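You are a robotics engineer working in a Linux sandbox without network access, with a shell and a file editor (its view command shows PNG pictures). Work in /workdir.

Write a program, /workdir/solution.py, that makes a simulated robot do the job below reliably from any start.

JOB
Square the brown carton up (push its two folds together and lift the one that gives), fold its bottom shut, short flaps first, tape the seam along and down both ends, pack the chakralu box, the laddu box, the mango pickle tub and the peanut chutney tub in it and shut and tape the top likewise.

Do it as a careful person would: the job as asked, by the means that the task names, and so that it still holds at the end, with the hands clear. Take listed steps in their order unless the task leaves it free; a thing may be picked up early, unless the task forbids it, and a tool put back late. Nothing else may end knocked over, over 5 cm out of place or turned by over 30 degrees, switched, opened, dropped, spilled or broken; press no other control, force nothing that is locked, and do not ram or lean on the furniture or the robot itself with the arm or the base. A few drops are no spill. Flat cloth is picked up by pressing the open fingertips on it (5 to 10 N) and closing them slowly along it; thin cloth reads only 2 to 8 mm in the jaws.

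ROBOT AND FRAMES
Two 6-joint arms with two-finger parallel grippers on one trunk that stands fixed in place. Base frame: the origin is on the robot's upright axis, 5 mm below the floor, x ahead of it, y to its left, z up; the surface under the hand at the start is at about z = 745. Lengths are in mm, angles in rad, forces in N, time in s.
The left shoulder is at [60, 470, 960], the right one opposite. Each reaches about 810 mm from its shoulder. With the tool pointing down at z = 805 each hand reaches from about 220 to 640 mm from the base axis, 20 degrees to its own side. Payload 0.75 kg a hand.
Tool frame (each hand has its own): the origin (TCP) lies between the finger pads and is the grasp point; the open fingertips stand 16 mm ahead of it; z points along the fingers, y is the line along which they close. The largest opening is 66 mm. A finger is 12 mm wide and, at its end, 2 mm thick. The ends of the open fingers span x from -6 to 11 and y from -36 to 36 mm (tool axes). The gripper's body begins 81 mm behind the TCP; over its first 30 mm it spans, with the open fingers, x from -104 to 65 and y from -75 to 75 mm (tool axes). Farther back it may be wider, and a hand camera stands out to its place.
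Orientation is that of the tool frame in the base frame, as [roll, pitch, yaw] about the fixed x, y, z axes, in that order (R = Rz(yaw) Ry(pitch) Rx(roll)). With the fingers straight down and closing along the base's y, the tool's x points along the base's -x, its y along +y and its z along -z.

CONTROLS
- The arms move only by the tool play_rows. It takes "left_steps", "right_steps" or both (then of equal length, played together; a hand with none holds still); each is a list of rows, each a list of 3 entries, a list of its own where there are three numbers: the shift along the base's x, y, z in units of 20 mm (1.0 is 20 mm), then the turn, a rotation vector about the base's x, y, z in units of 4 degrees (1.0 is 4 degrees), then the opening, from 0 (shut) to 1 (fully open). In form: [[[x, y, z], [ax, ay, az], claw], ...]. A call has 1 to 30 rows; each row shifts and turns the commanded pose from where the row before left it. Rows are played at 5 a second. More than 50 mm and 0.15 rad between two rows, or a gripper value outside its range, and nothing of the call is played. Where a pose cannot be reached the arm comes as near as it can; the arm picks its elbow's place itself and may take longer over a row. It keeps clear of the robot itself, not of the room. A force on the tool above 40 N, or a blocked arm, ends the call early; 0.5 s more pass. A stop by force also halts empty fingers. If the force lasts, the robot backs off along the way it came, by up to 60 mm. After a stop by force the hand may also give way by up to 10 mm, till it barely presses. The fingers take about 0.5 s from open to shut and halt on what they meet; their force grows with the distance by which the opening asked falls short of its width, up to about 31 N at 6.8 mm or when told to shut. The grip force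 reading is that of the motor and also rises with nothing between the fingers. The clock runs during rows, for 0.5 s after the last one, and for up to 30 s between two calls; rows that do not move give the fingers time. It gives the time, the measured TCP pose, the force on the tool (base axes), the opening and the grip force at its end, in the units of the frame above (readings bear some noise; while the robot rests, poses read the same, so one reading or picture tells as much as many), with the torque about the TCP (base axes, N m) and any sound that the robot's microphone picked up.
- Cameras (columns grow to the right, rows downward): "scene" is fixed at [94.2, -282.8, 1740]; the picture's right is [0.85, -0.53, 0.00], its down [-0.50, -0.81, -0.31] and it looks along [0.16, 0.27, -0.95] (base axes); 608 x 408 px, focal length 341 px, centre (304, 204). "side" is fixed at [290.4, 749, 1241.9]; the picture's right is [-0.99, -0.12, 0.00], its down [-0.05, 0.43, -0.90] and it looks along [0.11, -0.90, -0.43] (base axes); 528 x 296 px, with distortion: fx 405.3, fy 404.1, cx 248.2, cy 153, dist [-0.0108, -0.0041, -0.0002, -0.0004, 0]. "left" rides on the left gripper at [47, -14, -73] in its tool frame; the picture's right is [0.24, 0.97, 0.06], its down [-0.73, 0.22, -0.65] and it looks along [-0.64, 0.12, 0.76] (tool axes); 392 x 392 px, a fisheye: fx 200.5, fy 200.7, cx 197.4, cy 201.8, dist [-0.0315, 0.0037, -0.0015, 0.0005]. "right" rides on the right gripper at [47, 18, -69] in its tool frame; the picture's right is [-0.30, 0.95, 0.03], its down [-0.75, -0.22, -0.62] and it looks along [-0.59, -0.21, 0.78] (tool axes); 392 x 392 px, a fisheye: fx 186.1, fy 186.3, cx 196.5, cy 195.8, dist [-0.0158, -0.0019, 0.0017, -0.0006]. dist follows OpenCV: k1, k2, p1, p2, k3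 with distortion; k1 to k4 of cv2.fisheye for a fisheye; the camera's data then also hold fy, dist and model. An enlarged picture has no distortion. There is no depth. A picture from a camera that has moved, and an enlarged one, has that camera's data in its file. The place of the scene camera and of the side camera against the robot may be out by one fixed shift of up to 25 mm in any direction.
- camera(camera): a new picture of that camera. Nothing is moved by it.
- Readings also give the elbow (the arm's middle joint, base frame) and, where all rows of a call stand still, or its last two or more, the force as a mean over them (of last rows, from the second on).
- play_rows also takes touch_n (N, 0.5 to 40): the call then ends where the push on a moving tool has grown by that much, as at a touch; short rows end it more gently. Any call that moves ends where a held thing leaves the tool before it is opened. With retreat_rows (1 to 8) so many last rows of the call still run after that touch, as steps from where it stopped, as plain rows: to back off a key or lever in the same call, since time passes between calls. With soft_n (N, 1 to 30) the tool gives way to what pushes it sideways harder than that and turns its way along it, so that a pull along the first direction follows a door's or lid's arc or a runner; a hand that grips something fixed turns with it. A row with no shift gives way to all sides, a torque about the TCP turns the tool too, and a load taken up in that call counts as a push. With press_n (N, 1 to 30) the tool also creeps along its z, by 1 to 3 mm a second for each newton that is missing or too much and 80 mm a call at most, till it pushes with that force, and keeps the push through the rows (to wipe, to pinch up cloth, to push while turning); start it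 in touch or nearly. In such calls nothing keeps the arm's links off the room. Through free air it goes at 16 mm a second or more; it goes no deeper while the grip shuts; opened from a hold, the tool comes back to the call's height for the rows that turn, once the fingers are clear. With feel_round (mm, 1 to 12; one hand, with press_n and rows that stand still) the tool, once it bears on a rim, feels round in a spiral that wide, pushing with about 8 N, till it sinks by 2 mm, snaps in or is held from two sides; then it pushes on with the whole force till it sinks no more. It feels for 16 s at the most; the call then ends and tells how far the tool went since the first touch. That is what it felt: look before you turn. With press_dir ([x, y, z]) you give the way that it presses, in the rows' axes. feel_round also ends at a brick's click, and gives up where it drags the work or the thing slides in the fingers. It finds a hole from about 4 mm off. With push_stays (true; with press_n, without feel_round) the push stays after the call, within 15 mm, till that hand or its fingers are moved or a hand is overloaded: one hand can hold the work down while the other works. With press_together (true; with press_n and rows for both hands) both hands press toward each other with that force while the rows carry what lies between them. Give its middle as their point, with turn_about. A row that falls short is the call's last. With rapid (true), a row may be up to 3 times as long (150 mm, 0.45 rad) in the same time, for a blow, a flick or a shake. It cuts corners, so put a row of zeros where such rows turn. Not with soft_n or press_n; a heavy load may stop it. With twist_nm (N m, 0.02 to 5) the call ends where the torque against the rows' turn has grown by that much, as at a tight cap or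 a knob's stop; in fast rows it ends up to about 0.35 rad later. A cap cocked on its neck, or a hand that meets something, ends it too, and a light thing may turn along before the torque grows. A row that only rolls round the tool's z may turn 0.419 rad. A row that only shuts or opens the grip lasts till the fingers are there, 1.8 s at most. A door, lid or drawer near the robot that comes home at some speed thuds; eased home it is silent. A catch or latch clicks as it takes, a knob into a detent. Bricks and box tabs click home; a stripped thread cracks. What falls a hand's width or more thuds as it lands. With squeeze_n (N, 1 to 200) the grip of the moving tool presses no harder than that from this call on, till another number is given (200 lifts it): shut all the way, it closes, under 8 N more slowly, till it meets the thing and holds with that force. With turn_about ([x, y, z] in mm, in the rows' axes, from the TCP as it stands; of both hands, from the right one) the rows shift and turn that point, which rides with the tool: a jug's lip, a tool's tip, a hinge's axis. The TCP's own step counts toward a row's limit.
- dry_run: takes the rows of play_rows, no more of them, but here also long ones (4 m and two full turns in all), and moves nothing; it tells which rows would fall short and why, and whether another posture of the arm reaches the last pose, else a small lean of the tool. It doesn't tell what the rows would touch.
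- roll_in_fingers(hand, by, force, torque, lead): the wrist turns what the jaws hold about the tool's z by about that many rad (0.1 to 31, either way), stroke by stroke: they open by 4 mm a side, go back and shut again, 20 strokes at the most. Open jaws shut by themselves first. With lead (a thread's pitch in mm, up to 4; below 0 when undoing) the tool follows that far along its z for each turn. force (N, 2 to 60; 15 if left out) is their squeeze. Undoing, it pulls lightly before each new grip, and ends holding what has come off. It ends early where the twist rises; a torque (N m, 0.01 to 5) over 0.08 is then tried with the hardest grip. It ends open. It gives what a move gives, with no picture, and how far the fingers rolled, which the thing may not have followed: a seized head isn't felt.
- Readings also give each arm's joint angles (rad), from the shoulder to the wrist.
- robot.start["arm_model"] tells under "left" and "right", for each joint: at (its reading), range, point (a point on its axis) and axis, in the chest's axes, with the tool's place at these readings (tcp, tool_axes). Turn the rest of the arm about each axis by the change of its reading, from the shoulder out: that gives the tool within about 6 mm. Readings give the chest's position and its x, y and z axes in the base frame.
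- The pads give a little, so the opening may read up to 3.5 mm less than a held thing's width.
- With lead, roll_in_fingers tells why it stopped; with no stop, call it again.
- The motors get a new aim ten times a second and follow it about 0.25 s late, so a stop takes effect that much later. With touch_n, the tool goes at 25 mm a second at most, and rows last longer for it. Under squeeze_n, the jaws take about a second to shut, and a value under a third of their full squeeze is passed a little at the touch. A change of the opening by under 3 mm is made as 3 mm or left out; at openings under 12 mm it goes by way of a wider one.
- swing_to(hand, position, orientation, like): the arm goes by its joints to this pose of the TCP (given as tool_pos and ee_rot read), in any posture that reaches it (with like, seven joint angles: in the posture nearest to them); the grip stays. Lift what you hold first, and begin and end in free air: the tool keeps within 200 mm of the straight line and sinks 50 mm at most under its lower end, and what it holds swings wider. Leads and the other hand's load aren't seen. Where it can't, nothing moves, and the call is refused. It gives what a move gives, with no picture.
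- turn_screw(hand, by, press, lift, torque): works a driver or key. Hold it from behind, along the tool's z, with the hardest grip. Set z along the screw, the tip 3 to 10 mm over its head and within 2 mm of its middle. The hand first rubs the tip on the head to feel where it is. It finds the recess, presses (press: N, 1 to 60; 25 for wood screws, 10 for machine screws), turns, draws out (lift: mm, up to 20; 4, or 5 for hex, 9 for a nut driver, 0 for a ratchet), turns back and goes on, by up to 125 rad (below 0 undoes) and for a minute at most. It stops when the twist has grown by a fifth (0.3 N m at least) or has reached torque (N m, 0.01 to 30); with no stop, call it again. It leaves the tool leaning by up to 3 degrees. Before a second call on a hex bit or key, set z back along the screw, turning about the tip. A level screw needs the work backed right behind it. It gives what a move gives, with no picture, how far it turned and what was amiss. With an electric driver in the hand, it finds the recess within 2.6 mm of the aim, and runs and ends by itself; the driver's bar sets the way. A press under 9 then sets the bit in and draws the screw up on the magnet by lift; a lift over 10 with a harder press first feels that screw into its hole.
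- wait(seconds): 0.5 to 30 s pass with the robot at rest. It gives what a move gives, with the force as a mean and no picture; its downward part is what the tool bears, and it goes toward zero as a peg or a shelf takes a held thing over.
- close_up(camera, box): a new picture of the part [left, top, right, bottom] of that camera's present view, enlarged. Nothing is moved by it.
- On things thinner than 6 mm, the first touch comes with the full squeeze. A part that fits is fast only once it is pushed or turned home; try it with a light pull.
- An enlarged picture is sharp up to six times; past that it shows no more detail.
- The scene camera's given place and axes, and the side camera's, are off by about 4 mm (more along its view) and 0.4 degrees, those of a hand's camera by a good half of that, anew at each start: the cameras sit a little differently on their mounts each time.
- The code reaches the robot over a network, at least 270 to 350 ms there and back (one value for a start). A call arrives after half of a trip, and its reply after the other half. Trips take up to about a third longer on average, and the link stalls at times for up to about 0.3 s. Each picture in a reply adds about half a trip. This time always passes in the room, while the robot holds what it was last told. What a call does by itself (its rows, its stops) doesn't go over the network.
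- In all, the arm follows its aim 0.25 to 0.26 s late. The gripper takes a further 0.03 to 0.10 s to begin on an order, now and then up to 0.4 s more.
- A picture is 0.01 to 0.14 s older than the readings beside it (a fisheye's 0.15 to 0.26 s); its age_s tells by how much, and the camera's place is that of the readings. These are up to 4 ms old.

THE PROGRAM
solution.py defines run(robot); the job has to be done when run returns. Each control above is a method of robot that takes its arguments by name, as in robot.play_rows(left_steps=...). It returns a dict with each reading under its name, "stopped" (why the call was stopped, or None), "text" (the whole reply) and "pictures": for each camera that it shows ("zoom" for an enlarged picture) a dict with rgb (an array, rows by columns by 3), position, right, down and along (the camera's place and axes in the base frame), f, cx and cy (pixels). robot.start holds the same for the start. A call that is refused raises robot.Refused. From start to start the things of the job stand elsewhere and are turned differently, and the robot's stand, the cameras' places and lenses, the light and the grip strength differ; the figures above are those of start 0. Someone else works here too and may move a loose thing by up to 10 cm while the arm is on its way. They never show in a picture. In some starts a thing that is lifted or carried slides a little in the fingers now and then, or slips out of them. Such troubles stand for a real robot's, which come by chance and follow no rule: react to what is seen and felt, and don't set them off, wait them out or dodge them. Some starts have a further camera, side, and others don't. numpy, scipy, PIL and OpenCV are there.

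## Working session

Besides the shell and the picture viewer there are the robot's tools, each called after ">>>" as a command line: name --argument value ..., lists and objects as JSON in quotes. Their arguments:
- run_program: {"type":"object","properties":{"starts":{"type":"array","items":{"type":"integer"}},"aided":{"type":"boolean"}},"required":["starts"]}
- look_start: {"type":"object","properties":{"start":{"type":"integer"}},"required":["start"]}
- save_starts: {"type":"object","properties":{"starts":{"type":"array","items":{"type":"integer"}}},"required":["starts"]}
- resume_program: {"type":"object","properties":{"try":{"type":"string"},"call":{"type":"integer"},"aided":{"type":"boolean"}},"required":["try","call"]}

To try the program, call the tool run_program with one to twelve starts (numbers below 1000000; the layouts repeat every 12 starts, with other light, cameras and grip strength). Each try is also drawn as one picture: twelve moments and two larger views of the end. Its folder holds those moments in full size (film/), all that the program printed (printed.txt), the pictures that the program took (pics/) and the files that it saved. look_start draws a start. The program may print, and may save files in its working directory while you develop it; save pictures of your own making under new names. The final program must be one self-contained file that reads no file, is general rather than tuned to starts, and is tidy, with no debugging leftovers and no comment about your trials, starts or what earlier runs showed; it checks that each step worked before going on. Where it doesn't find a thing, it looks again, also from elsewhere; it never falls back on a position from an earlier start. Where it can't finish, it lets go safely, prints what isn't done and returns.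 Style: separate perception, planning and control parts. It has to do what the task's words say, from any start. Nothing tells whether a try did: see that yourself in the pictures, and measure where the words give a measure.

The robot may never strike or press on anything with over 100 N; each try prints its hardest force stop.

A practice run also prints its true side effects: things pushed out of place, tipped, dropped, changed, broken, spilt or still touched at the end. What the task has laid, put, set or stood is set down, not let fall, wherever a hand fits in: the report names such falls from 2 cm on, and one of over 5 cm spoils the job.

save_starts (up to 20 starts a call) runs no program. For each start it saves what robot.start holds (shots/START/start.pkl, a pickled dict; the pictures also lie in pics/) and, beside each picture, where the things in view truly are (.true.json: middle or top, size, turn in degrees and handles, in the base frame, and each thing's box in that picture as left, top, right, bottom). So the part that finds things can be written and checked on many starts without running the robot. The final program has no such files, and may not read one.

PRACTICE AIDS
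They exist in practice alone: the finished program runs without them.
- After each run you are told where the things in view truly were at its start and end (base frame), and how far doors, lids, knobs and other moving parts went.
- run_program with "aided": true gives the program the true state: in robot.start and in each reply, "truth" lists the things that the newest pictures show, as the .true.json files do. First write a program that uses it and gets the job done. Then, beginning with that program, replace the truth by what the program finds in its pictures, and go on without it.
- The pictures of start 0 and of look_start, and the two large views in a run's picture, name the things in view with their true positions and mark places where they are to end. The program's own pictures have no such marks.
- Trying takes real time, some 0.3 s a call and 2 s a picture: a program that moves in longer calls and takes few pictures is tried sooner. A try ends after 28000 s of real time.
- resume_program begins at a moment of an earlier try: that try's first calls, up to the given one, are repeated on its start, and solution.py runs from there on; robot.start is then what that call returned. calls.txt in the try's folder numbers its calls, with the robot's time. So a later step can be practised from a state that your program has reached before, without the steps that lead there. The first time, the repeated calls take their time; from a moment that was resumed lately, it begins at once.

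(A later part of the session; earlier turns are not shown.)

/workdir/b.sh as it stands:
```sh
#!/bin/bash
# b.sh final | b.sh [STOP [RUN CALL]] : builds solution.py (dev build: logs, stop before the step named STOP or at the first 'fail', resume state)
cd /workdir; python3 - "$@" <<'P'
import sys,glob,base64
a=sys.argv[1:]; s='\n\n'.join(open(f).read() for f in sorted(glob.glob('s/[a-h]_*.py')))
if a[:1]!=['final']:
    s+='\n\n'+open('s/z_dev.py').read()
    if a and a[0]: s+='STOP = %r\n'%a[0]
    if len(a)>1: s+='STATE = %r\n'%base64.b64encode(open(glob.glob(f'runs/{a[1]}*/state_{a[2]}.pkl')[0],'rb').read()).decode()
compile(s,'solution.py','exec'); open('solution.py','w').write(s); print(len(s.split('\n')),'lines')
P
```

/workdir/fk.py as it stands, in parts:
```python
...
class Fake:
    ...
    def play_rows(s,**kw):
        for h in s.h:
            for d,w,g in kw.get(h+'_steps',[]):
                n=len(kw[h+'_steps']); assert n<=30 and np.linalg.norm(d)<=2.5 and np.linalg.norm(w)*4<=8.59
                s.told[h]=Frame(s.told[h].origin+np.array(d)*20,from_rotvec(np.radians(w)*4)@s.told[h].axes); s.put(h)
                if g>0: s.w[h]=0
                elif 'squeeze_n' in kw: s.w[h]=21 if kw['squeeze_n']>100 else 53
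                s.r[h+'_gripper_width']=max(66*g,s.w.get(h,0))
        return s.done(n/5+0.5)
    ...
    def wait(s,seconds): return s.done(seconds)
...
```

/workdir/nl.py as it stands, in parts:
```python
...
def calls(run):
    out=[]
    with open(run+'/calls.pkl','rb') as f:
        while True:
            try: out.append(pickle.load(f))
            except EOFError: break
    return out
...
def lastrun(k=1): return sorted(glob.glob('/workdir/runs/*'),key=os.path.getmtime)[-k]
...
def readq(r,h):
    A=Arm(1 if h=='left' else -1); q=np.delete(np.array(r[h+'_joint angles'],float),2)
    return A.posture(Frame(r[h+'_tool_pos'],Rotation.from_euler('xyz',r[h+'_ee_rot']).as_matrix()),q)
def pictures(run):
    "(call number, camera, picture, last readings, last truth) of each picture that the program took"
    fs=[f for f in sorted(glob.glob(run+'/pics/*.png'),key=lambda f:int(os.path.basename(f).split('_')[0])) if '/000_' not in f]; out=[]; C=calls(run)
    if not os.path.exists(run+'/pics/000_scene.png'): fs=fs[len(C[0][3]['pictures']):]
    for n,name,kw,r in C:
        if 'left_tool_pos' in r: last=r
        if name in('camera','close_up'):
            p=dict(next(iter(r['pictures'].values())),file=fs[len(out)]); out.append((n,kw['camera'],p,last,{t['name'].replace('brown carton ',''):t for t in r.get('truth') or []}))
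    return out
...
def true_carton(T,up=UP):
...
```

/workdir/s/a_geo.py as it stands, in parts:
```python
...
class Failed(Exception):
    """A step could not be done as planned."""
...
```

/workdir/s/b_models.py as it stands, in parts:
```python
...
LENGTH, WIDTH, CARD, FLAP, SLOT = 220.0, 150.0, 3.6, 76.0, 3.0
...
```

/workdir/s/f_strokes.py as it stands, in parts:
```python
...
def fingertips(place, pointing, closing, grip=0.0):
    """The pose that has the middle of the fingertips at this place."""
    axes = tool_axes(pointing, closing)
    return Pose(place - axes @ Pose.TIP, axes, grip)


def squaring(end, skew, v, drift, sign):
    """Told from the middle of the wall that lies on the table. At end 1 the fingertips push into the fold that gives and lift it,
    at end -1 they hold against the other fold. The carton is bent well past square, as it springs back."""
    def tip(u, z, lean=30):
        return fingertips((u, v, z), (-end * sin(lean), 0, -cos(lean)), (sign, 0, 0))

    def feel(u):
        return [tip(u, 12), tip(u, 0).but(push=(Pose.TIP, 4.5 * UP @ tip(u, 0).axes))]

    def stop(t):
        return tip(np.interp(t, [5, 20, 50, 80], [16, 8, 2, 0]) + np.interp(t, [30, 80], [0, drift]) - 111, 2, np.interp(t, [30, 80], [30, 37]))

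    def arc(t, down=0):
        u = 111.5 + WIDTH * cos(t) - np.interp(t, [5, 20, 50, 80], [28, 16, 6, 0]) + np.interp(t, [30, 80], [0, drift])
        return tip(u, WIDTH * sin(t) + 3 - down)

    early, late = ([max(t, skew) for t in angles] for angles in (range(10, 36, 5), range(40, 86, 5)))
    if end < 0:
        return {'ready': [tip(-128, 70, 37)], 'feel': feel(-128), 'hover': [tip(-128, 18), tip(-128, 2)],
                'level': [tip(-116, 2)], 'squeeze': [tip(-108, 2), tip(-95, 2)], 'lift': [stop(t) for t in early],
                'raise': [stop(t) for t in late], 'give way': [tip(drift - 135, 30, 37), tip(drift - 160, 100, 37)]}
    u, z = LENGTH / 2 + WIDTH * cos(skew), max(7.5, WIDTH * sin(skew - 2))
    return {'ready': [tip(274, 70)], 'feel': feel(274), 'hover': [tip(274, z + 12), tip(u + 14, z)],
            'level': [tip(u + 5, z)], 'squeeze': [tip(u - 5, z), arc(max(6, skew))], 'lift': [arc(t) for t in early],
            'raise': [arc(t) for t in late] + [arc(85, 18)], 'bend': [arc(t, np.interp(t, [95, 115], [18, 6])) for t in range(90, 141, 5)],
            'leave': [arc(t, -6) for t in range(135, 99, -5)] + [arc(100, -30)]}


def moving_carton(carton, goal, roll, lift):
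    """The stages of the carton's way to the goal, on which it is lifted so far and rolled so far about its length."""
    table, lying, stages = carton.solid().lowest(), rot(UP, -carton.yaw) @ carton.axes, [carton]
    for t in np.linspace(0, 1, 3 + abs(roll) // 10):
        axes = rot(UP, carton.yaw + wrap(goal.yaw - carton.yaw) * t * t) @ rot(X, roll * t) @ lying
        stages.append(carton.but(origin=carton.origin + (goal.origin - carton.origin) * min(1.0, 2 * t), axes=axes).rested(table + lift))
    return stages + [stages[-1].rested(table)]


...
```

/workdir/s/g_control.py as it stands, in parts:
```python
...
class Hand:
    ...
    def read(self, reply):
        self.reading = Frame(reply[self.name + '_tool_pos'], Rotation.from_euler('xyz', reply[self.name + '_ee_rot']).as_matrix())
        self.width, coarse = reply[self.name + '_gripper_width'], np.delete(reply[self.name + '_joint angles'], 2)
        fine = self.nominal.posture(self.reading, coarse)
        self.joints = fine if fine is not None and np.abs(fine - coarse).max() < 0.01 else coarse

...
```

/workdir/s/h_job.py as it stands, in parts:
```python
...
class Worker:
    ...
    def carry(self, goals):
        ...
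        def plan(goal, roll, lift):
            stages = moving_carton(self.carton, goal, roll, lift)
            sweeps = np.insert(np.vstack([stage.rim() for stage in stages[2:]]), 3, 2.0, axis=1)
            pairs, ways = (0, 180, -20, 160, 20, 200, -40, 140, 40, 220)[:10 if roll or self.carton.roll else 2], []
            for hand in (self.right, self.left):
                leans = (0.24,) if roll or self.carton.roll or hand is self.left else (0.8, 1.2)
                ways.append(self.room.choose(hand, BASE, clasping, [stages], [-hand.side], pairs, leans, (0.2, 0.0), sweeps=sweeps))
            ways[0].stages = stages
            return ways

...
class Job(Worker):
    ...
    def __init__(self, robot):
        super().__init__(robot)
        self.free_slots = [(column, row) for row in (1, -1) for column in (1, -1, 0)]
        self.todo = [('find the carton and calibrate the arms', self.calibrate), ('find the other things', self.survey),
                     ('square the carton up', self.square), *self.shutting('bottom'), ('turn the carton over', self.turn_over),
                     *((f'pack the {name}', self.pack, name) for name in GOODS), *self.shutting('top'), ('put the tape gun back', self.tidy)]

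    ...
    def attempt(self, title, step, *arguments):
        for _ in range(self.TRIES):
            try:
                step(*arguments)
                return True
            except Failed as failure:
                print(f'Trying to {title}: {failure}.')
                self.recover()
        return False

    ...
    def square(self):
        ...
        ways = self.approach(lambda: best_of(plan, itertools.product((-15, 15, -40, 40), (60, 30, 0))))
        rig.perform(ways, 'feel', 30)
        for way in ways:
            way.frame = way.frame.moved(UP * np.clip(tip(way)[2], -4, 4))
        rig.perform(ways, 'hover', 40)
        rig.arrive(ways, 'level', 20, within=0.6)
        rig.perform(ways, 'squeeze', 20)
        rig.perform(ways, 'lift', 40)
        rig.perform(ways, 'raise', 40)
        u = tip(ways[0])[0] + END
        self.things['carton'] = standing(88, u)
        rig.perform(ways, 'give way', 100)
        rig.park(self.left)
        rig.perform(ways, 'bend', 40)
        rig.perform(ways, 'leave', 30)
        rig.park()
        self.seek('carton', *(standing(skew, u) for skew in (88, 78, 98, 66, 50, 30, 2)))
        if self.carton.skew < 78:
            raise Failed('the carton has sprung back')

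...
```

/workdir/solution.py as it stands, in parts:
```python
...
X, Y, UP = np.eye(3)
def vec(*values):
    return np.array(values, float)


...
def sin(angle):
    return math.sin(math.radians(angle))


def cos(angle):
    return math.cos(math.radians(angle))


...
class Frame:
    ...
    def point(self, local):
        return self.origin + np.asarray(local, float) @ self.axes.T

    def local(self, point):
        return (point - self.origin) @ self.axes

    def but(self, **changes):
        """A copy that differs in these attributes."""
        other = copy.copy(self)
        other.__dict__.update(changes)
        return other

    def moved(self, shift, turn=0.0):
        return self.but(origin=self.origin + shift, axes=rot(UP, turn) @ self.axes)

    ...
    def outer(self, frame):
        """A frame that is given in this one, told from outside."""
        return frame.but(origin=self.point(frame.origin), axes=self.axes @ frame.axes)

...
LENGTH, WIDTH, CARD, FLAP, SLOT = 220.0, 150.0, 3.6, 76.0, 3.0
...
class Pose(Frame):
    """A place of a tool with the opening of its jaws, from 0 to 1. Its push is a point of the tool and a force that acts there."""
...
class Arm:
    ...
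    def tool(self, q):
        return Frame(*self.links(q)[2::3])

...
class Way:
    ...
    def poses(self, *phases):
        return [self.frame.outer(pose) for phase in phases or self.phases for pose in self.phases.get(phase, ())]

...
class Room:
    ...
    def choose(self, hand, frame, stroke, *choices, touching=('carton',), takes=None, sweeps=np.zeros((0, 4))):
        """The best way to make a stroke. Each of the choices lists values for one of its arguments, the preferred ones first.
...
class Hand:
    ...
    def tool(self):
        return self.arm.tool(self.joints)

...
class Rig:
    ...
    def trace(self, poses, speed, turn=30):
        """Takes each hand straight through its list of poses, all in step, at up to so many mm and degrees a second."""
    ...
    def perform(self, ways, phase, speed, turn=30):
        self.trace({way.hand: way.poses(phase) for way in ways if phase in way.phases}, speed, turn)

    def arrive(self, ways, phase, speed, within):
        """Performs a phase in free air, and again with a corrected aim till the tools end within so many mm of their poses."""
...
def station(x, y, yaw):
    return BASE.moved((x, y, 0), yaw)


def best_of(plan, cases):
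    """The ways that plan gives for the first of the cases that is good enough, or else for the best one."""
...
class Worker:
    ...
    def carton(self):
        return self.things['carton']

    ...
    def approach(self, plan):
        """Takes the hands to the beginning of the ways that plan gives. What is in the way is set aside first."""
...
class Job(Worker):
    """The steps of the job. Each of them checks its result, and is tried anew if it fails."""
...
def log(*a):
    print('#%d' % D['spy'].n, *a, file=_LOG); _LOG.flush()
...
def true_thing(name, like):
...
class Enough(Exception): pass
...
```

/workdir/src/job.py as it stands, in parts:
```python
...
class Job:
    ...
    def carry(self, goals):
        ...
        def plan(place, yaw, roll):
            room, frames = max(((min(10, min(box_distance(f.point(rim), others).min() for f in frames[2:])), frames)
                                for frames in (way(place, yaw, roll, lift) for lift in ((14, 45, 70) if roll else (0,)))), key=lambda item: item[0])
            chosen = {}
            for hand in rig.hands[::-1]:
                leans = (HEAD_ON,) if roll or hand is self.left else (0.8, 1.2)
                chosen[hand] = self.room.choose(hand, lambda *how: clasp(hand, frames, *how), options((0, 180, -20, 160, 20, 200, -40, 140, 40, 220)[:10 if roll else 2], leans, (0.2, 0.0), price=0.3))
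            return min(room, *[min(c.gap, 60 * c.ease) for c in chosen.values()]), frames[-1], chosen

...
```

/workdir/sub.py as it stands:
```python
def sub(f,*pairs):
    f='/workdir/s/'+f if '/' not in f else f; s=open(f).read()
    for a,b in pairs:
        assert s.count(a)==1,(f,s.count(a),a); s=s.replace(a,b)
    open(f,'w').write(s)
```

>>> resume_program --try "074_start11" --call 125 --aided true

```text
start 11: the program ran to its end; ended at 306 s after 27 calls; force stops 1, the hardest at 40 N; side effects: the hand isn't clear of pc laddu; picture: runs/075_start11/film.png
truly, at the start (base frame, mm): brown carton middle [446.0, 51.0, 744.0], turned -79.0 degrees; chakralu box middle [569.0, 262.0, 762.0], turned -157.0 degrees; brown carton inside top [402.0, 43.0, 820.0], turned -79.0 degrees; laddu box middle [435.0, 315.0, 760.0], turned -155.0 degrees; mango pickle tub middle [531.0, -264.0, 761.0], turned -56.0 degrees; peanut chutney tub middle [350.0, -313.0, 761.0], turned -83.0 degrees; brown carton back bottom flap middle [386.0, -113.0, 753.0], turned to 0.0 degrees (shut 90.0, open 0.0); brown carton back wall middle [474.0, -96.0, 753.0], turned to 178.0 degrees (shut 90.0, open 0.0); brown carton left bottom flap middle [356.0, 70.0, 750.0], turned to 0.0 degrees (shut 90.0, open 0.0); brown carton front bottom flap middle [359.0, 35.0, 744.0], turned to 0.0 degrees (shut 90.0, open 0.0); brown carton left wall middle [440.0, 85.0, 750.0], turned to 2.0 degrees (shut 90.0, open 0.0); brown carton back top flap middle [561.0, -80.0, 753.0], turned to 0.0 degrees (shut 90.0, open 0.0); brown carton left top flap middle [523.0, 101.0, 750.0], turned to 0.0 degrees (shut 90.0, open 0.0); brown carton front top flap middle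 [533.0, 67.0, 744.0], turned to 0.0 degrees (shut 90.0, open 0.0); red tape gun middle [482.0, -432.0, 771.0], turned -3.0 degrees
truly, at the end (base frame, mm): brown carton middle [460.0, 38.0, 744.0], turned -79.0 degrees; chakralu box middle [569.0, 262.0, 762.0], turned -157.0 degrees; brown carton inside top [416.0, 30.0, 820.0], turned -79.0 degrees; laddu box middle [435.0, 315.0, 760.0], turned -155.0 degrees; mango pickle tub middle [594.0, -264.0, 761.0], turned -55.0 degrees; peanut chutney tub middle [350.0, -313.0, 761.0], turned -83.0 degrees; brown carton left wall middle [453.0, 73.0, 750.0], turned to 2.0 degrees (shut 90.0, open 0.0); brown carton left bottom flap middle [370.0, 57.0, 750.0], turned to 0.3 degrees (shut 90.0, open 0.0); brown carton left top flap middle [537.0, 88.0, 750.0], turned to 0.3 degrees (shut 90.0, open 0.0); brown carton front bottom flap middle [373.0, 21.0, 744.0], turned to 0.1 degrees (shut 90.0, open 0.0); brown carton front top flap middle [547.0, 55.0, 744.0], turned to 0.1 degrees (shut 90.0, open 0.0); brown carton back wall middle [488.0, -109.0, 753.0], turned to 178.0 degrees (shut 90.0, open 0.0); brown carton right bottom flap middle [411.0, -160.0, 746.0], turned to -0.1 degrees (shut 90.0, open 0.0); brown carton back bottom flap middle [401.0, -126.0, 752.0], turned to 0.5 degrees (shut 90.0, open 0.0); brown carton back top flap middle [575.0, -93.0, 752.0], turned to 0.5 degrees (shut 90.0, open 0.0); red tape gun middle [482.0, -432.0, 771.0], turned -3.0 degrees
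truly, parts that move: brown carton back bottom flap turns from 90 (shut) to 0 (open) degrees: 0 at the start, 0 to 0.5 on the way, 0.5 at the end; brown carton back wall turns from 90 (shut) to 0 (open) degrees: 178 at the start, 178 to 178 on the way, 178 at the end; brown carton left bottom flap turns from 90 (shut) to 0 (open) degrees: 0 at the start, 0 to 0.3 on the way, 0.3 at the end; brown carton front bottom flap turns from 90 (shut) to 0 (open) degrees: 0 at the start, -0.2 to 0.1 on the way, 0.1 at the end; brown carton left wall turns from 90 (shut) to 0 (open) degrees: 2 at the start, 2 to 2 on the way, 2 at the end; brown carton back top flap turns from 90 (shut) to 0 (open) degrees: 0 at the start, 0 to 0.5 on the way, 0.5 at the end; brown carton left top flap turns from 90 (shut) to 0 (open) degrees: 0 at the start, 0 to 0.3 on the way, 0.3 at the end; brown carton front top flap turns from 90 (shut) to 0 (open) degrees: 0 at the start, -0.2 to 0.1 on the way, 0.1 at the end
Trying to square the carton up: stopped in row 9 (left hand): the force on the tool passed its limit at 40 N (the readings are from after the stop); the commanded pose is now the measured one.
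```

```bash
cd /workdir && cat runs/075_start11/log.txt | cut -c1-220; python3 - <<'P'
from nl import *
for run in('074','075'):
  for n,name,kw,r in calls(glob.glob(f'runs/{run}*')[0]):
    if 143<=n<=156 and 'left_ft_force' in r: print(n,name,r['left_ft_force'],r['right_ft_force'],np.degrees(np.delete(r['left_joint angles'],2)).round())
P
```

```text
#125 == square the carton up t 237.1 wall 0 cpu 0
#127  at ['over', 'reach', 'lift'] r  0.35
#129   see mango [ 538.4 -262.7  761.9] -56.0 | err [7.4 1.3 0.9] 0.0 tilt 0 [61, 61] r20
#130      over r [-0.2  1.3  0.9] F5 w66
#132      reach r [-0.4 -1.5 -0.5] F4 w66
#135      lift r [-1.  -0.2  0.3] F8 w53
#136      carry r [1.3 0.7 3.6] F4 w53
#139      leave r [ 0.7 -1.3 -0.7] F6 w66
#141   see mango [ 600.5 -263.3  761.7] -56.0 | err [6.5 0.7 0.7] -0.0 tilt 0 [63, 63] r40
#144  at ['feel', 'hover', 'level'] l {'laddu': 6} 0.35 r  0.35
#145      feel l [-2.8 -3.2  1. ] F23 w0 r [ 0.  -2.   3.1] F29 w0 | c [460. -23. 748.] -79 90 tip -0 sk 2 [0, 0, 0, 0]
#146      hover l [-0.3 -2.7 -0. ] F11 w0 r [-1.2  0.2  0.7] F11 w0 | c [460. -23. 748.] -79 90 tip -0 sk 2 [0, 0, 0, 0]
#147      level l [-1.3 -0.9 -0.8] F12 w0 r [-0.6  0.5  0.3] F11 w0 | c [460. -23. 748.] -79 90 tip -0 sk 2 [0, 0, 0, 0]
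#150      squeeze l [-12.2   8.3  -1.6] F33 w0 r [30.   6.7 -4.5] F19 w0 | c [468. -24. 752.] -79 90 tip 1 sk 2 [0, 0, 0, 0]
#151      lift l [-9.4  8.  -1.6] F27 w0 r [20.7  7.   1.3] F14 w0 | c [467. -17. 791.] -79 90 tip 13 sk 2 [0, 0, 0, 0]
#152 play_rows stopped in row 9 (left hand): the force on the tool passed its limit at 40 N (the readings are from after the stop); the commanded pose is now the measured one
#152      raise l [-44.6  11.7  -0.7] F1 w0 r [66.1 10.2 -3.7] F4 w0 | c [474. -36. 753.] -79 90 tip -3 sk 2 [0, 0, 0, 0]
#152 !! FAILED <run_path>.Failed: stopped in row 9 (left hand): the force on the tool passed its limit at 40 N (the readings are from after the stop); the commanded pose is now the measured one
#152 == end t 305.4 wall 49
144 play_rows [-5.0, 7.3, 22.6] [-1.3, -6.1, 24.8] [ 30.  33. 112.  59.  28.  -9.]
145 play_rows [-8.6, 5.3, 4.4] [-10.6, -4.1, 4.8] [ 30.  33. 112.  58.  28.  -8.]
146 play_rows [-7.8, 6.8, 3.9] [-9.7, -3.5, 4.3] [ 31.  34. 110.  57.  28.  -5.]
147 play_rows [-7.8, 4.6, 5.3] [-9.7, -5.0, 3.3] [ 31.  34. 110.  56.  28.  -4.]
148 play_rows [-8.2, 5.3, 3.9] [-6.8, -2.9, 3.7] [ 31.  34. 110.  57.  28.  -5.]
149 play_rows [-14.9, 24.4, 14.0] [2.3, -17.9, -6.2] [ 32.  36. 107.  53.  28.  -0.]
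150 play_rows [-10.9, 13.1, 8.3] [1.0, -5.9, -6.0] [ 32.  36. 108.  56.  28.  -4.]
151 play_rows [-8.7, 10.4, 5.7] [4.5, -0.4, 23.2] [ 35.  40. 102.  68.  28. -11.]
152 play_rows [10.0, -6.7, -3.9] [4.0, -0.7, 21.2] [ 30.  22. 110.  53.  36.   3.]
153 play_rows [7.6, 2.3, 4.3] [3.6, 0.3, 21.2] [-30. -50. 140.  -0.  80.  -0.]
154 play_rows [6.8, 2.7, 4.7] [-8.5, -5.8, 5.3] [-30. -50. 140.  -0.  80.  -0.]
155 play_rows [7.1, 2.3, 4.2] [1.0, 0.0, -5.7] [-30. -50. 140.  -0.  80.  -0.]
156 play_rows [6.6, 1.9, 4.5] [6.6, -2.4, 2.1] [-30. -50. 140.  -0.  80.  -0.]
143 play_rows [-9.0, 5.5, 3.0] [-9.9, -3.2, 2.8] [ 27.  24. 116.  63.  34. -11.]
145 play_rows [-2.8, 6.6, 21.9] [-15.0, -8.2, 23.0] [ 29.  33. 113.  59.  28.  -9.]
146 play_rows [-8.0, 4.7, 5.4] [-9.8, -3.2, 3.6] [ 30.  33. 112.  58.  28.  -8.]
147 play_rows [-8.6, 6.4, 5.1] [-9.8, -3.7, 4.3] [ 31.  34. 110.  57.  28.  -5.]
148 play_rows [-9.0, 5.9, 4.3] [-9.8, -5.0, 5.0] [ 31.  34. 110.  56.  28.  -4.]
149 play_rows [-8.6, 5.7, 5.1] [-5.9, -2.7, 3.0] [ 31.  34. 110.  56.  28.  -4.]
150 play_rows [-16.9, 25.2, 13.9] [2.6, -17.5, -7.8] [ 31.  36. 107.  53.  28.  -0.]
151 play_rows [-13.7, 20.2, 11.8] [1.7, -12.8, -4.2] [ 31.  36. 108.  55.  28.  -3.]
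152 play_rows [0.2, -0.6, 0.8] [-4.1, -1.5, 0.0] [ 31.  37. 106.  60.  28.  -6.]
```

```bash
cd /workdir && mkdir -p x && cat > x/sq1.py <<'P'
def _square(self):
    rig = self.rig
    def plan(v, drift):
        wall = station(*self.carton.point(-WIDTH / 2 * vec(cos(self.carton.skew), sin(self.carton.skew), 0))[:2], self.carton.yaw).moved(UP * self.room.table)
        return [self.room.choose(hand, wall, squaring, [-hand.side], [self.carton.skew], [v], [drift], (-1, 1), touching=('carton', 'table')) for hand in self.rig.hands]
    def tipof(way): return way.frame.local(way.hand.tool.point(Pose.TIP))
    ways = self.approach(lambda: best_of(plan, itertools.product((-15, 15, -40, 40), (60, 30, 0))))
    rig.perform(ways, 'feel', 30)
    for way in ways: way.frame = way.frame.moved(UP * np.clip(tipof(way)[2], -4, 4))
    rig.perform(ways, 'hover', 40)
    def tip(way, u, z, F=0, Fz=0):
        p = way.phases['level'][0]; t = p.point(Pose.TIP); p = p.moved(vec(u - t[0], 0, z - t[2]))
        return p.but(push=(Pose.TIP, vec(-way.hand.side * F, 0, Fz) @ p.axes))
    def tr():
        t = true_thing('carton', self.carton); return t, ways[0].frame.local(t.point(-WIDTH / 2 * vec(cos(t.skew), sin(t.skew), 0)))
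    u0 = tr()[1][0]
    for zl, zr in ((1, 4), (1, 10), (4, 7), (1, 8.5), (1, 5.5), (2.5, 7), (1, 7)):
        du = tr()[1][0] - u0
        for w, u, z in zip(ways, (-110 + du, 260 + du), (zl, zr)):
            e = -w.hand.side
            w.phases['hover'] = [tip(w, u + 14 * e, z + 10), tip(w, u + 14 * e, z)]; w.phases['lev'] = [tip(w, u + 5 * e, z)]; w.uz = u + 1.5 * e, z
        rig.trace({w.hand: w.poses('hover') for w in ways}, 40); rig.arrive(ways, 'lev', 20, within=0.6)
        log('TRY', zl, zr)
        for F in (4, 12, 18, 24, 28, 31):
            rig.trace({w.hand: [w.frame.outer(tip(w, w.uz[0], w.uz[1] + (4 if F > 4 and w.hand.side < 0 else 0), F, -1.0 * (F > 4 and w.hand.side < 0)))] * 4 for w in ways}, 20)
            t, o = tr(); r = D['spy'].last
            log(F, *[x for w in ways for x in (tipof(w), r[w.hand.name + '_ft_force'] @ w.frame.axes)], 'sk %.1f tip %.1f' % (t.skew, math.degrees(math.asin(t.axes[2, 0]))), o)
            if t.skew > 3.5 or max(np.linalg.norm(r[h + '_ft_force']) for h in ('left', 'right')) > 36: break
        rig.trace({w.hand: [w.frame.outer(tip(w, w.uz[0] - w.hand.side * k, w.uz[1])) for k in (0, 12)] for w in ways}, 20)
        log('after', tr()[0].skew)
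    raise Enough()
def _do(self): _square(self)
Job.do = _do
P
./b.sh fail 074 125; cat x/sq1.py >> solution.py
```

```text
1846 lines
```

>>> resume_program --try "074_start11" --call 125 --aided true

```text
start 11: the program ran to its end; ended at 417 s after 75 calls; force stops 0; side effects: the hand isn't clear of pc laddu; picture: runs/076_start11/film.png
truly, at the start (base frame, mm): brown carton middle [446.0, 51.0, 744.0], turned -79.0 degrees; chakralu box middle [569.0, 262.0, 762.0], turned -157.0 degrees; brown carton inside top [402.0, 43.0, 820.0], turned -79.0 degrees; laddu box middle [435.0, 315.0, 760.0], turned -155.0 degrees; mango pickle tub middle [531.0, -264.0, 761.0], turned -56.0 degrees; peanut chutney tub middle [350.0, -313.0, 761.0], turned -83.0 degrees; brown carton back bottom flap middle [386.0, -113.0, 753.0], turned to 0.0 degrees (shut 90.0, open 0.0); brown carton back wall middle [474.0, -96.0, 753.0], turned to 178.0 degrees (shut 90.0, open 0.0); brown carton left bottom flap middle [356.0, 70.0, 750.0], turned to 0.0 degrees (shut 90.0, open 0.0); brown carton front bottom flap middle [359.0, 35.0, 744.0], turned to 0.0 degrees (shut 90.0, open 0.0); brown carton left wall middle [440.0, 85.0, 750.0], turned to 2.0 degrees (shut 90.0, open 0.0); brown carton back top flap middle [561.0, -80.0, 753.0], turned to 0.0 degrees (shut 90.0, open 0.0); brown carton left top flap middle [523.0, 101.0, 750.0], turned to 0.0 degrees (shut 90.0, open 0.0); brown carton front top flap middle [533.0, 67.0, 744.0], turned to 0.0 degrees (shut 90.0, open 0.0); red tape gun middle [482.0, -432.0, 771.0], turned -3.0 degrees
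truly, at the end (base frame, mm): brown carton middle [451.0, 66.0, 744.0], turned -81.0 degrees; chakralu box middle [569.0, 262.0, 762.0], turned -157.0 degrees; brown carton inside top [407.0, 59.0, 820.0], turned -81.0 degrees; laddu box middle [435.0, 315.0, 760.0], turned -155.0 degrees; mango pickle tub middle [595.0, -264.0, 761.0], turned -59.0 degrees; peanut chutney tub middle [350.0, -313.0, 761.0], turned -83.0 degrees; brown carton right wall middle [480.0, -117.0, 746.0], turned to 2.0 degrees (shut 90.0, open 0.0); brown carton left wall middle [446.0, 101.0, 750.0], turned to 2.0 degrees (shut 90.0, open 0.0); brown carton left bottom flap middle [362.0, 88.0, 750.0], turned to 0.0 degrees (shut 90.0, open 0.0); brown carton right bottom flap middle [396.0, -130.0, 746.0], turned to -0.0 degrees (shut 90.0, open 0.0); brown carton back wall middle [474.0, -82.0, 753.0], turned to 178.0 degrees (shut 90.0, open 0.0); brown carton left top flap middle [530.0, 114.0, 750.0], turned to 0.0 degrees (shut 90.0, open 0.0); brown carton front bottom flap middle [363.0, 52.0, 744.0], turned to 0.1 degrees (shut 90.0, open 0.0); brown carton back bottom flap middle [386.0, -96.0, 753.0], turned to 0.0 degrees (shut 90.0, open 0.0); brown carton back top flap middle [562.0, -69.0, 753.0], turned to 0.0 degrees (shut 90.0, open 0.0); brown carton front top flap middle [539.0, 80.0, 744.0], turned to 0.1 degrees (shut 90.0, open 0.0)
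truly, parts that move: brown carton back bottom flap turns from 90 (shut) to 0 (open) degrees: 0 at the start, 0 to 0 on the way, 0 at the end; brown carton back wall turns from 90 (shut) to 0 (open) degrees: 178 at the start, 172.2 to 178 on the way, 178 at the end; brown carton left bottom flap turns from 90 (shut) to 0 (open) degrees: 0 at the start, 0 to 0 on the way, 0 at the end; brown carton front bottom flap turns from 90 (shut) to 0 (open) degrees: 0 at the start, 0 to 0.1 on the way, 0.1 at the end; brown carton left wall turns from 90 (shut) to 0 (open) degrees: 2 at the start, 2 to 7.8 on the way, 2 at the end; brown carton back top flap turns from 90 (shut) to 0 (open) degrees: 0 at the start, 0 to 0 on the way, 0 at the end; brown carton left top flap turns from 90 (shut) to 0 (open) degrees: 0 at the start, 0 to 0 on the way, 0 at the end; brown carton front top flap turns from 90 (shut) to 0 (open) degrees: 0 at the start, 0 to 0.1 on the way, 0.1 at the end
```

```bash
cd /workdir && grep -v " lev " runs/076_start11/log.txt | tail -n +10 | cut -c1-200
```

```text
#145      feel l [-2.6 -3.2  1. ] F22 w0 r [-0.7 -2.8  3.1] F29 w0 | c [460. -23. 748.] -79 90 tip -0 sk 2 [0, 0, 0, 0]
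#146      hover l [-0.4 -2.3 -0.3] F11 w0 r [-1.3  0.6  0.7] F12 w0 | c [460. -23. 748.] -79 90 tip -0 sk 2 [0, 0, 0, 0]
#150 TRY 1 4
#151 4 [-109.3  -13.2    4.5] [-14.3  -7.9   3.6] [261.2 -14.    4.4] [ 8.7 -8.3  2.6] sk 2.0 tip -0.3 [-0.9 -3.7  3.2]
#152 12 [-107.8  -11.8    6.5] [-20.8   0.7  -6. ] [261.8 -10.9  14.4] [20.6  0.8 -7.8] sk 2.0 tip 1.4 [ 0.5 -1.7  8.6]
#153 18 [-106.4   -9.8    7.9] [-28.2  -1.5  -7.6] [263.7  -7.4  17.4] [28.2 -0.6 -7.8] sk 2.0 tip 1.7 [ 2.1  0.5 10.6]
#154 24 [-99.3  -6.9  15.2] [-31.2  -2.1 -10.4] [270.9  -1.6  21.5] [37.   3.7 -7.5] sk 2.0 tip 1.2 [ 8.9  4.6 16.9]
#155 after 2.0
#159 TRY 1 10
#160 4 [-108.9  -13.6    3.5] [-13.   -5.3   3. ] [261.9 -16.6   9.5] [ 8.  -8.5  1.5] sk 2.0 tip -0.2 [ 0.  -3.9  2.7]
#161 12 [-107.4  -12.     5.2] [-21.6  -2.8  -5.8] [262.  -11.8  22.8] [19.1  0.9 -6.8] sk 7.8 tip -0.7 [ 1.3 -1.1  3.4]
#162 after 2.0
#166 TRY 4 7
#167 4 [-103.2  -16.6    8.1] [-5.9 -3.8  1.4] [255.5 -15.3   8.7] [  2.3 -11.5   3.3] sk 2.0 tip -0.1 [-6.5 -2.4  2.3]
#168 12 [-89.3 -16.2  20.6] [-1.8 -1.6 -5.3] [234.1 -18.2  22. ] [ 1.1 -1.7 -6.3] sk 2.0 tip -0.1 [-13.5  -1.6   2.3]
#169 18 [-78.5 -18.4  30.5] [-1.1  0.2 -5.8] [219.8 -22.1  25.8] [ 0.1  2.4 -6.7] sk 2.0 tip -0.1 [-13.5  -1.6   2.3]
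#170 24 [-69.3 -20.6  38.3] [-2.5 -1.  -4.8] [205.8 -25.9  30.1] [-0.1  2.4 -6.2] sk 2.0 tip -0.1 [-13.5  -1.6   2.3]
#171 28 [-62.  -20.2  44.7] [-2.1 -1.9 -5.9] [196.1 -28.5  33. ] [-0.1 -0.1 -5.7] sk 2.0 tip -0.0 [-13.5  -1.7   2.3]
#172 31 [-57.1 -22.   49.4] [-1.4 -1.4 -5.9] [189.5 -30.   35.4] [-0.7  2.4 -6.5] sk 2.0 tip -0.0 [-13.5  -1.7   2.3]
#173 after 2.0
#177 TRY 1 8.5
#178 4 [-128.7  -14.5    2.6] [-11.6  -7.8   2.5] [242.2 -15.2   9.3] [ 8.1 -7.2  4.4] sk 2.0 tip 0.1 [-19.7  -2.4   2.4]
#179 12 [-127.   -14.     3.9] [-21.6  -4.   -8.4] [243.  -11.8  19. ] [19.9 -1.6 -5.8] sk 6.5 tip -0.3 [-17.9  -1.2   2.9]
#180 after 2.0
#183 TRY 1 5.5
#184 4 [-126.8  -14.5    3.4] [-13.   -7.8   3.4] [244.  -12.9   6.8] [  9.1 -12.    4.4] sk 2.0 tip -0.0 [-17.9  -0.9   2.3]
#185 12 [-124.8  -11.1    5.9] [-19.4   0.4  -6.3] [245.2 -11.2  15.1] [21.   0.2 -6.5] sk 5.9 tip -0.9 [-15.9   2.4   3.6]
#186 after 2.0
#190 TRY 2.5 7
#191 4 [-125.7  -14.     5. ] [-12.1  -6.1   1.6] [245.2 -14.5   7.4] [ 7.5 -8.2  3.1] sk 2.0 tip -0.3 [-16.3   0.5   3. ]
#192 12 [-123.3  -11.5    7.5] [-19.5   0.5  -7. ] [246.4 -10.2  17.7] [20.3 -0.8 -6.2] sk 7.3 tip -1.3 [-14.3   3.7   4.6]
#193 after 2.0
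#197 TRY 1 7
#198 4 [-125.  -15.    4.] [-12.6  -8.2   3.5] [245.6 -14.    7.8] [ 8.6 -9.5  3.5] sk 2.0 tip -0.1 [-15.9   2.4   2.8]
#199 12 [-123.2  -12.7    5.7] [-20.4  -1.3  -6.9] [246.6 -10.6  18.2] [20.6  1.3 -6. ] sk 6.9 tip -0.6 [-13.9   4.9   3.5]
#200 after 2.0
#200 == end t 416.5 wall 142
```

```bash
cd /workdir
python3 - <<'P'
from sub import sub
import re
s=open('s/f_strokes.py').read()
a=s.index('def squaring'); b=s.index('def moving_carton')
s=s[:a]+'''def squaring(end, skew, v, drift, rise, sign):
    """Told from the middle of the wall that lies on the table. At end 1 the fingertips push into the fold that gives and lift it,
    at end -1 they hold against the other fold. The carton is bent well past square, as it springs back."""
    def tip(u, z, force=(0, 0, 0), lean=30):
        pose = fingertips((u, v, z), (-end * sin(lean), 0, -cos(lean)), (sign, 0, 0))
        return pose.but(push=(Pose.TIP, force @ pose.axes))

    def fold(t, down=0):
        late, force = np.interp(t, [30, 80], [0, 1]), end * X * np.interp(t, [8, 20, 50, 80], [14, 9, 3.5, 0])
        if end < 0:
            return tip(drift * late - 111.5, 1.5, force, 30 + 7 * late)
        return tip(drift * late + 111.5 + WIDTH * cos(t), WIDTH * sin(t) + 2 - down, force)

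    u, z = (-LENGTH / 2, 2.5) if end < 0 else (LENGTH / 2 + WIDTH * cos(skew), WIDTH * sin(skew) + 3 + rise)
    out = -128 if end < 0 else 274
    phases = {'ready': [tip(out, 70)], 'feel': [tip(out, 12), tip(out, 0, 4.5 * UP)], 'hover': [tip(out, z + 14), tip(u + 14 * end, z)],
              'level': [tip(u + 5 * end, z)], 'squeeze': [tip(u, z), tip(u + end, z, 4 * end * X)] + [fold(skew + 2)] * 4,
              'lift': [fold(max(t, skew)) for t in range(10, 36, 5)], 'raise': [fold(max(t, skew)) for t in range(40, 86, 5)]}
    if end < 0:
        return {**phases, 'give way': [tip(drift - 135, 30, lean=37), tip(drift - 160, 100, lean=37)]}
    return {**phases, 'hold': [fold(85, 18)], 'bend': [fold(t, np.interp(t, [95, 115], [18, 6])) for t in range(90, 141, 5)],
            'leave': [fold(t, -6) for t in range(135, 99, -5)] + [fold(100, -30)]}


'''+s[b:]
open('s/f_strokes.py','w').write(s)
sub('h_job.py',("""        for _ in range(self.TRIES):
            try:
                step(*arguments)""","""        for self.tried in range(self.TRIES):
            try:
                step(*arguments)"""),
("        self.free_slots = [(column, row) for row in (1, -1) for column in (1, -1, 0)]\n","        self.tried, self.free_slots = 0, [(column, row) for row in (1, -1) for column in (1, -1, 0)]\n"),
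("""            return [self.room.choose(hand, wall, squaring, [-hand.side], [self.carton.skew], [v], [drift], (-1, 1), touching=('carton', 'table'))
""","""            rise = (0, 1.5, -1.5)[self.tried % 3]
            return [self.room.choose(hand, wall, squaring, [-hand.side], [self.carton.skew], [v], [drift], [rise], (-1, 1), touching=('carton', 'table'))
"""),
("""        rig.perform(ways, 'raise', 40)
""","""        if self.carton.skew < 25 and math.dist(*map(tip, ways)) > LENGTH + WIDTH - 6:
            rig.trace({way.hand: way.poses('ready', 'hover', 'level', 'squeeze', 'lift')[::-1] for way in ways}, 40)
            raise Failed('the folds did not part')
        rig.perform(ways, 'raise', 40)
        rig.perform(ways, 'hold', 40)
"""))
P
./b.sh fail 074 125
```

```text
1847 lines
```

>>> resume_program --try "074_start11" --call 125 --aided true

```text
start 11: the program ran to its end; ended at 474 s after 88 calls; force stops 0; side effects: none; picture: runs/077_start11/film.png
truly, at the start (base frame, mm): brown carton middle [446.0, 51.0, 744.0], turned -79.0 degrees; chakralu box middle [569.0, 262.0, 762.0], turned -157.0 degrees; brown carton inside top [402.0, 43.0, 820.0], turned -79.0 degrees; laddu box middle [435.0, 315.0, 760.0], turned -155.0 degrees; mango pickle tub middle [531.0, -264.0, 761.0], turned -56.0 degrees; peanut chutney tub middle [350.0, -313.0, 761.0], turned -83.0 degrees; brown carton back bottom flap middle [386.0, -113.0, 753.0], turned to 0.0 degrees (shut 90.0, open 0.0); brown carton back wall middle [474.0, -96.0, 753.0], turned to 178.0 degrees (shut 90.0, open 0.0); brown carton left bottom flap middle [356.0, 70.0, 750.0], turned to 0.0 degrees (shut 90.0, open 0.0); brown carton front bottom flap middle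 [359.0, 35.0, 744.0], turned to 0.0 degrees (shut 90.0, open 0.0); brown carton left wall middle [440.0, 85.0, 750.0], turned to 2.0 degrees (shut 90.0, open 0.0); brown carton back top flap middle [561.0, -80.0, 753.0], turned to 0.0 degrees (shut 90.0, open 0.0); brown carton left top flap middle [523.0, 101.0, 750.0], turned to 0.0 degrees (shut 90.0, open 0.0); brown carton front top flap middle [533.0, 67.0, 744.0], turned to 0.0 degrees (shut 90.0, open 0.0); red tape gun middle [482.0, -432.0, 771.0], turned -3.0 degrees
truly, at the end (base frame, mm): brown carton middle [384.0, -68.0, 868.0], turned -30.0 degrees; chakralu box middle [569.0, 262.0, 762.0], turned -157.0 degrees; brown carton inside top [423.0, -2.0, 913.0], turned -30.0 degrees; laddu box middle [435.0, 315.0, 760.0], turned -155.0 degrees; mango pickle tub middle [595.0, -264.0, 761.0], turned -56.0 degrees; peanut chutney tub middle [350.0, -313.0, 761.0], turned -83.0 degrees; red tape gun middle [482.0, -432.0, 771.0], turned -3.0 degrees
truly, parts that move: brown carton back bottom flap turns from 90 (shut) to 0 (open) degrees: 0 at the start, 0 to 0 on the way, 0 at the end; brown carton back wall turns from 90 (shut) to 0 (open) degrees: 178 at the start, 45 to 178 on the way, 116.5 at the end; brown carton left bottom flap turns from 90 (shut) to 0 (open) degrees: 0 at the start, 0 to 0 on the way, 0 at the end; brown carton front bottom flap turns from 90 (shut) to 0 (open) degrees: 0 at the start, 0 to 0 on the way, 0 at the end; brown carton left wall turns from 90 (shut) to 0 (open) degrees: 2 at the start, 2 to 135 on the way, 63.5 at the end; brown carton back top flap turns from 90 (shut) to 0 (open) degrees: 0 at the start, 0 to 0.4 on the way, 0.4 at the end; brown carton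 left top flap turns from 90 (shut) to 0 (open) degrees: 0 at the start, 0 to 0 on the way, 0 at the end; brown carton front top flap turns from 90 (shut) to 0 (open) degrees: 0 at the start, 0 to 0.1 on the way, 0.1 at the end
Trying to fold the bottom's short flaps: the right hand has no room or reach for clasping.
```

```bash
cd /workdir && cat > lg.sh <<'E'
#!/bin/bash
# lg.sh [FROM_LINE [RUN]] : log of the newest (or named) run
d=$(ls -dt /workdir/runs/${2:-}* | head -1); tail -n +${1:-1} $d/log.txt | sed 's/  */ /g; s/\[ /[/g; s/\. / /g; s/\.\]/]/g' | cut -c1-${W:-190}
E
chmod +x lg.sh; ./lg.sh 10
```

```text
#144 at ['feel', 'hover', 'level'] l {'laddu': 6} 0.35 r 0.35
#145 feel l [-2.6 -2.2 1.1] F24 w0 r [-0.6 -1.5 3.3] F25 w0 | c [460 -23 748] -79 90 tip -0 sk 2 [0, 0, 0, 0]
#146 hover l [-0.9 0.2 -1.1] F11 w0 r [-1.4 0.3 1.4] F10 w0 | c [460 -23 748] -79 90 tip -0 sk 2 [0, 0, 0, 0]
#147 level l [-1.7 -0.6 -1.9] F12 w0 r [-1.4 0.9 0.5] F9 w0 | c [460 -23 748] -79 90 tip -0 sk 2 [0, 0, 0, 0]
#150 squeeze l [3.1 3.7 4.6] F27 w0 r [0.5 2.9 3.7] F23 w0 | c [464 -23 755] -79 90 tip -1 sk 7 [0, 0, 0, 0]
#151 lift l [3.3 2.2 3.5] F17 w0 r [-3.8 0.6 7.4] F8 w0 | c [461 -15 794] -79 90 tip -1 sk 39 [0, 0, 0, 0]
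#152 raise l [-2.4 1.8 -0.6] F14 w0 r [4.5 -0.4 -0.3] F14 w0 | c [460 -16 820] -79 90 tip -0 sk 82 [0, 0, 0, 0]
#153 hold r [-4.5 1 18.4] F23 w0 | c [460 -12 820] -79 90 tip -0 sk 86 [0, 0, 0, 0]
#154 give way l [-0.9 0.9 1.3] F12 w0 | c [460 -11 820] -79 90 tip 0 sk 86 [0, 0, 0, 0]
#156 bend r [2.5 7.4 16.9] F17 w0 | c [449 49 798] -79 90 tip 0 sk 135 [0, 0, 0, 0]
#158 leave r [1.2 -1.5 -0.9] F7 w0 | c [460 -13 820] -79 90 tip -0 sk 81 [0, 0, 0, 0]
#160 see carton [465.6 -13.1 820.1] -79.3 roll 90 skew 81 [200, 203] r40
#160 == fold the bottom's short flaps t 335.9 wall 79 cpu 2
#166 at ['press', 'carry', 'leave'] r 0.33 l 0.35
#167 press r [8.3 -9.8 -0.4] F18 w66 l [7.6 10 -1.5] F23 w66 | c [469 -13 820] -80 90 tip 0 sk 90 [0, 0, 0, 0]
#169 carry r [10.5 -14.3 2 ] F16 w66 l [1.4 3.7 1.5] F25 w66 | c [419 -33 868] -69 0 tip -0 sk 88 [0, 0, 0, 0]
#170 leave r [-1.3 0.8 -0.5] F14 w66 l [0.3 -0.3 1.2] F12 w66 | c [415 -30 868] -69 0 tip -0 sk 88 [0, 0, 0, 0]
#171 see carton [420 -29.1 868.8] -68.9 roll 0 skew 88 | err [5.2 0.6 0.8] 0.1 roll 0 tip -0 skew 88 [[0, 0, 0, 0], [-1, 0, 0, 0]] [237, 291] r40
#182 at ['press', 'carry', 'leave'] r 0.35 l 0.35
#183 press r [-0.3 -0.6 -1.2] F7 w66 l [-0.9 0.8 -1.1] F12 w66 | c [457 -12 868] -45 0 tip 0 sk 66 [0, 0, 0, 0]
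#184 carry r [-0.9 0.5 -0.6] F17 w66 l [-0.3 -0.6 -0.1] F11 w66 | c [448 -25 868] -30 0 tip -0 sk 64 [0, 0, 0, 0]
#185 leave r [-2.3 0.3 -0.4] F17 w66 l [-0.2 -0.6 0.6] F12 w66 | c [448 -25 868] -30 0 tip -0 sk 64 [0, 0, 0, 0]
#186 see carton NOT FOUND [75, 298] r40
#187 see carton NOT FOUND [142, 291] r150
#198 see carton NOT FOUND [137, 292] r260
#213 see carton [432.8 -4.3 868.8] -29.9 roll 0 skew 86 [96, 144] r260
#213 !! FAILED <run_path>.Failed: the right hand has no room or reach for clasping
#213 == end t 474.3 wall 192
```

```bash
cd /workdir && cat > tc.py <<'P'
# tc.py A B [RUN] : per call joints + true carton
from nl import *
a,b=int(sys.argv[1]),int(sys.argv[2]); run=glob.glob(f'runs/{sys.argv[3]}*')[0] if len(sys.argv)>3 else lastrun(); last={}
for n,name,kw,r in calls(run):
    if a<=n<=b and 'left_tool_pos' in r:
        T={t['name'].replace('brown carton ',''):t for t in r.get('truth') or []}; c=true_carton(T); out=[]
        for h in('left','right'):
            q=np.degrees(np.delete(r[h+'_joint angles'],2)).round().astype(int)
            if h not in last or np.abs(q-last[h]).max()>0: out+=[h[0],len(kw.get(h+'_steps',[])),q.tolist(),np.round(r[h+'_tool_pos']).astype(int).tolist(),'F%.0f'%np.linalg.norm(r[h+'_ft_force']),'w%.0f'%r[h+'_gripper_width']]
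            last[h]=q
        print(n,name[:5],*out,*(['| c',c.origin.round().astype(int).tolist(),round(c.yaw),c.roll,'sk',round(c.skew)] if c else []),r.get('heard') or '')
P
python3 tc.py 170 183
```

```text
170 play_ l 5 [31, 25, 128, -47, -55, 23] [396, 124, 890] F12 w66 r 5 [14, 51, 73, 75, 89, 55] [492, -159, 891] F14 w66 | c [415, -30, 868] -69 0 sk 88 
172 play_ l 7 [13, 2, 132, -32, -14, 16] [497, 344, 945] F11 w66 | c [415, -30, 868] -69 0 sk 88 
173 swing l 0 [-1, -14, 134, -23, 15, 11] [446, 494, 976] F11 w66 | c [415, -30, 868] -69 0 sk 88 
174 play_ l 11 [-30, -50, 140, 0, 80, 0] [186, 541, 1002] F8 w66 | c [415, -30, 868] -69 0 sk 88 
175 play_ r 16 [-8, -1, 108, 37, 84, 26] [390, -400, 1017] F11 w66 | c [415, -30, 868] -69 0 sk 88 
176 play_ r 15 [-30, -50, 140, 0, 80, 0] [183, -541, 1001] F8 w66 
177 play_ r 14 [-5, -5, 110, 28, 78, 34] [387, -407, 1010] F10 w66 | c [415, -30, 868] -69 0 sk 88 
178 play_ r 13 [18, 37, 81, 53, 76, 65] [467, -171, 897] F13 w66 | c [415, -30, 868] -69 0 sk 88 
179 play_ l 11 [2, -15, 136, -20, 16, 11] [433, 475, 964] F9 w66 r 0 [18, 37, 81, 54, 76, 65] [468, -170, 897] F12 w66 | c [415, -30, 868] -69 0 sk 88 
180 swing l 0 [16, 1, 135, -28, -14, 14] [474, 326, 934] F9 w66 | c [415, -30, 868] -69 0 sk 88 
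181 play_ l 7 [37, 23, 133, -39, -54, 19] [366, 115, 888] F10 w66 | c [415, -30, 868] -69 0 sk 88 
183 play_ l 6 [40, 25, 127, -36, -51, 20] [376, 86, 887] F12 w66 r 6 [22, 37, 81, 55, 74, 67] [458, -142, 897] F7 w66 | c [457, -12, 868] -45 0 sk 66 
```

```bash
cd /workdir
python3 - <<'P'
from sub import sub
sub('h_job.py',("leans = (0.24,) if roll or self.carton.roll or hand is self.left else (0.8, 1.2)","leans = (0.8, 1.2) if hand is self.right and self.carton.flaps.any() and not roll else (0.24,)"),
("[:10 if roll or self.carton.roll else 2]","[:10 if roll else 2]"),
("        rig.perform(ways, 'bend', 40)\n","        rig.perform(ways, 'bend', 40)\n        rig.wait(2)\n"))
P
python3 fk.py -v 11 | cut -c1-170; ./b.sh fail 077 160
```

```text
== layout 11
   square the carton up ['over', 'reach'] r  ease 0.34 [460. -23.] -79 90 0s
   shifted mango pickle tub [ 531. -264.] [ 591. -264.] 0 for square the carton up
   square the carton up ['feel', 'hover'] l {'laddu': 6} ease 0.35 r  ease 0.35 [460. -23.] -79 90 0s
   fold the bottom's short flaps ['press', 'carry'] r  ease 0.34 l  ease 0.35 [458. -13.] -79 90 0s
   fold the bottom's short flaps ['press', 'carry'] r  ease 0.20 l  ease 0.35 [415. -30.] -70 0 0s
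   fold the bottom's short flaps ['fold', 'leave'] l  ease 0.35 r  ease 0.30 [412. -54.] -56 0 0s
   fold the bottom's far flap ['fold', 'leave'] l  ease 0.24 r  ease 0.21 [412. -54.] -56 0 0s
   fold the bottom's near flap ['touch', 'fold'] r  ease 0.35 l  ease 0.35 [412. -54.] -56 0 0s
   tape the bottom ['over', 'reach'] r  ease 0.12 [412. -54.] -56 0 0s
   shifted tape gun [ 482. -432.] [ 482. -432.] -15 for tape the bottom
   tape the bottom ['over', 'reach'] r {'table': 5} ease 0.25 [412. -54.] -56 0 0s
   tape the bottom ['right end', 'first half'] r  ease 0.35 l  ease 0.19 [412. -54.] -56 0 0s
   turn the carton over ['press', 'carry'] r  ease 0.25 l  ease 0.35 [412. -54.] -56 180 0s
   turn the carton over ['press', 'carry'] r  ease 0.17 l  ease 0.35 [415. -30.] -70 90 0s
   pack the chakralu box ['press', 'carry'] r  ease 0.35 l  ease 0.35 [415. -30.] -70 0 0s
   pack the chakralu box ['over', 'reach'] l  ease 0.35 [403.  37.] -80 0 0s
   pack the chakralu box ['lower'] l  ease 0.28 [403.  37.] -80 0 0s
   pack the laddu box ['over', 'reach'] l  ease 0.35 [403.  37.] -80 0 0s
   pack the laddu box ['lower'] l  ease 0.35 [403.  37.] -80 0 0s
   pack the mango pickle tub ['press', 'carry'] r  ease 0.35 l  ease 0.35 [403.  37.] -80 0 0s
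   pack the mango pickle tub ['over', 'reach'] r  ease 0.35 [407. -80.] -94 0 0s
   pack the mango pickle tub ['lower'] r  ease 0.35 [407. -80.] -94 0 0s
   pack the peanut chutney tub ['over', 'reach'] r  ease 0.22 [407. -80.] -94 0 0s
   pack the peanut chutney tub ['lower'] r  ease 0.26 [407. -80.] -94 0 0s
   fold the top's short flaps ['press', 'carry'] r  ease 0.27 l  ease 0.35 [407. -80.] -94 0 0s
   fold the top's short flaps ['fold', 'leave'] l  ease 0.25 r  ease 0.29 [412. -54.] -56 0 0s
   fold the top's far flap ['fold', 'leave'] l  ease 0.28 r  ease 0.22 [412. -54.] -56 0 0s
   fold the top's near flap ['touch', 'fold'] r  ease 0.35 l  ease 0.35 [412. -54.] -56 0 0s
   tape the top ['over', 'reach'] r {'table': 5} ease 0.25 [412. -54.] -56 0 0s
   tape the top ['right end', 'first half'] r  ease 0.27 l  ease 0.23 [412. -54.] -56 0 0s
   put the tape gun back ['over', 'reach'] r  ease 0.12 [412. -54.] -56 0 0s
   shifted tape gun [ 482. -432.] [ 482. -432.] 15 for put the tape gun back
    calls 525 robot time 1675 cpu 12
1848 lines
```

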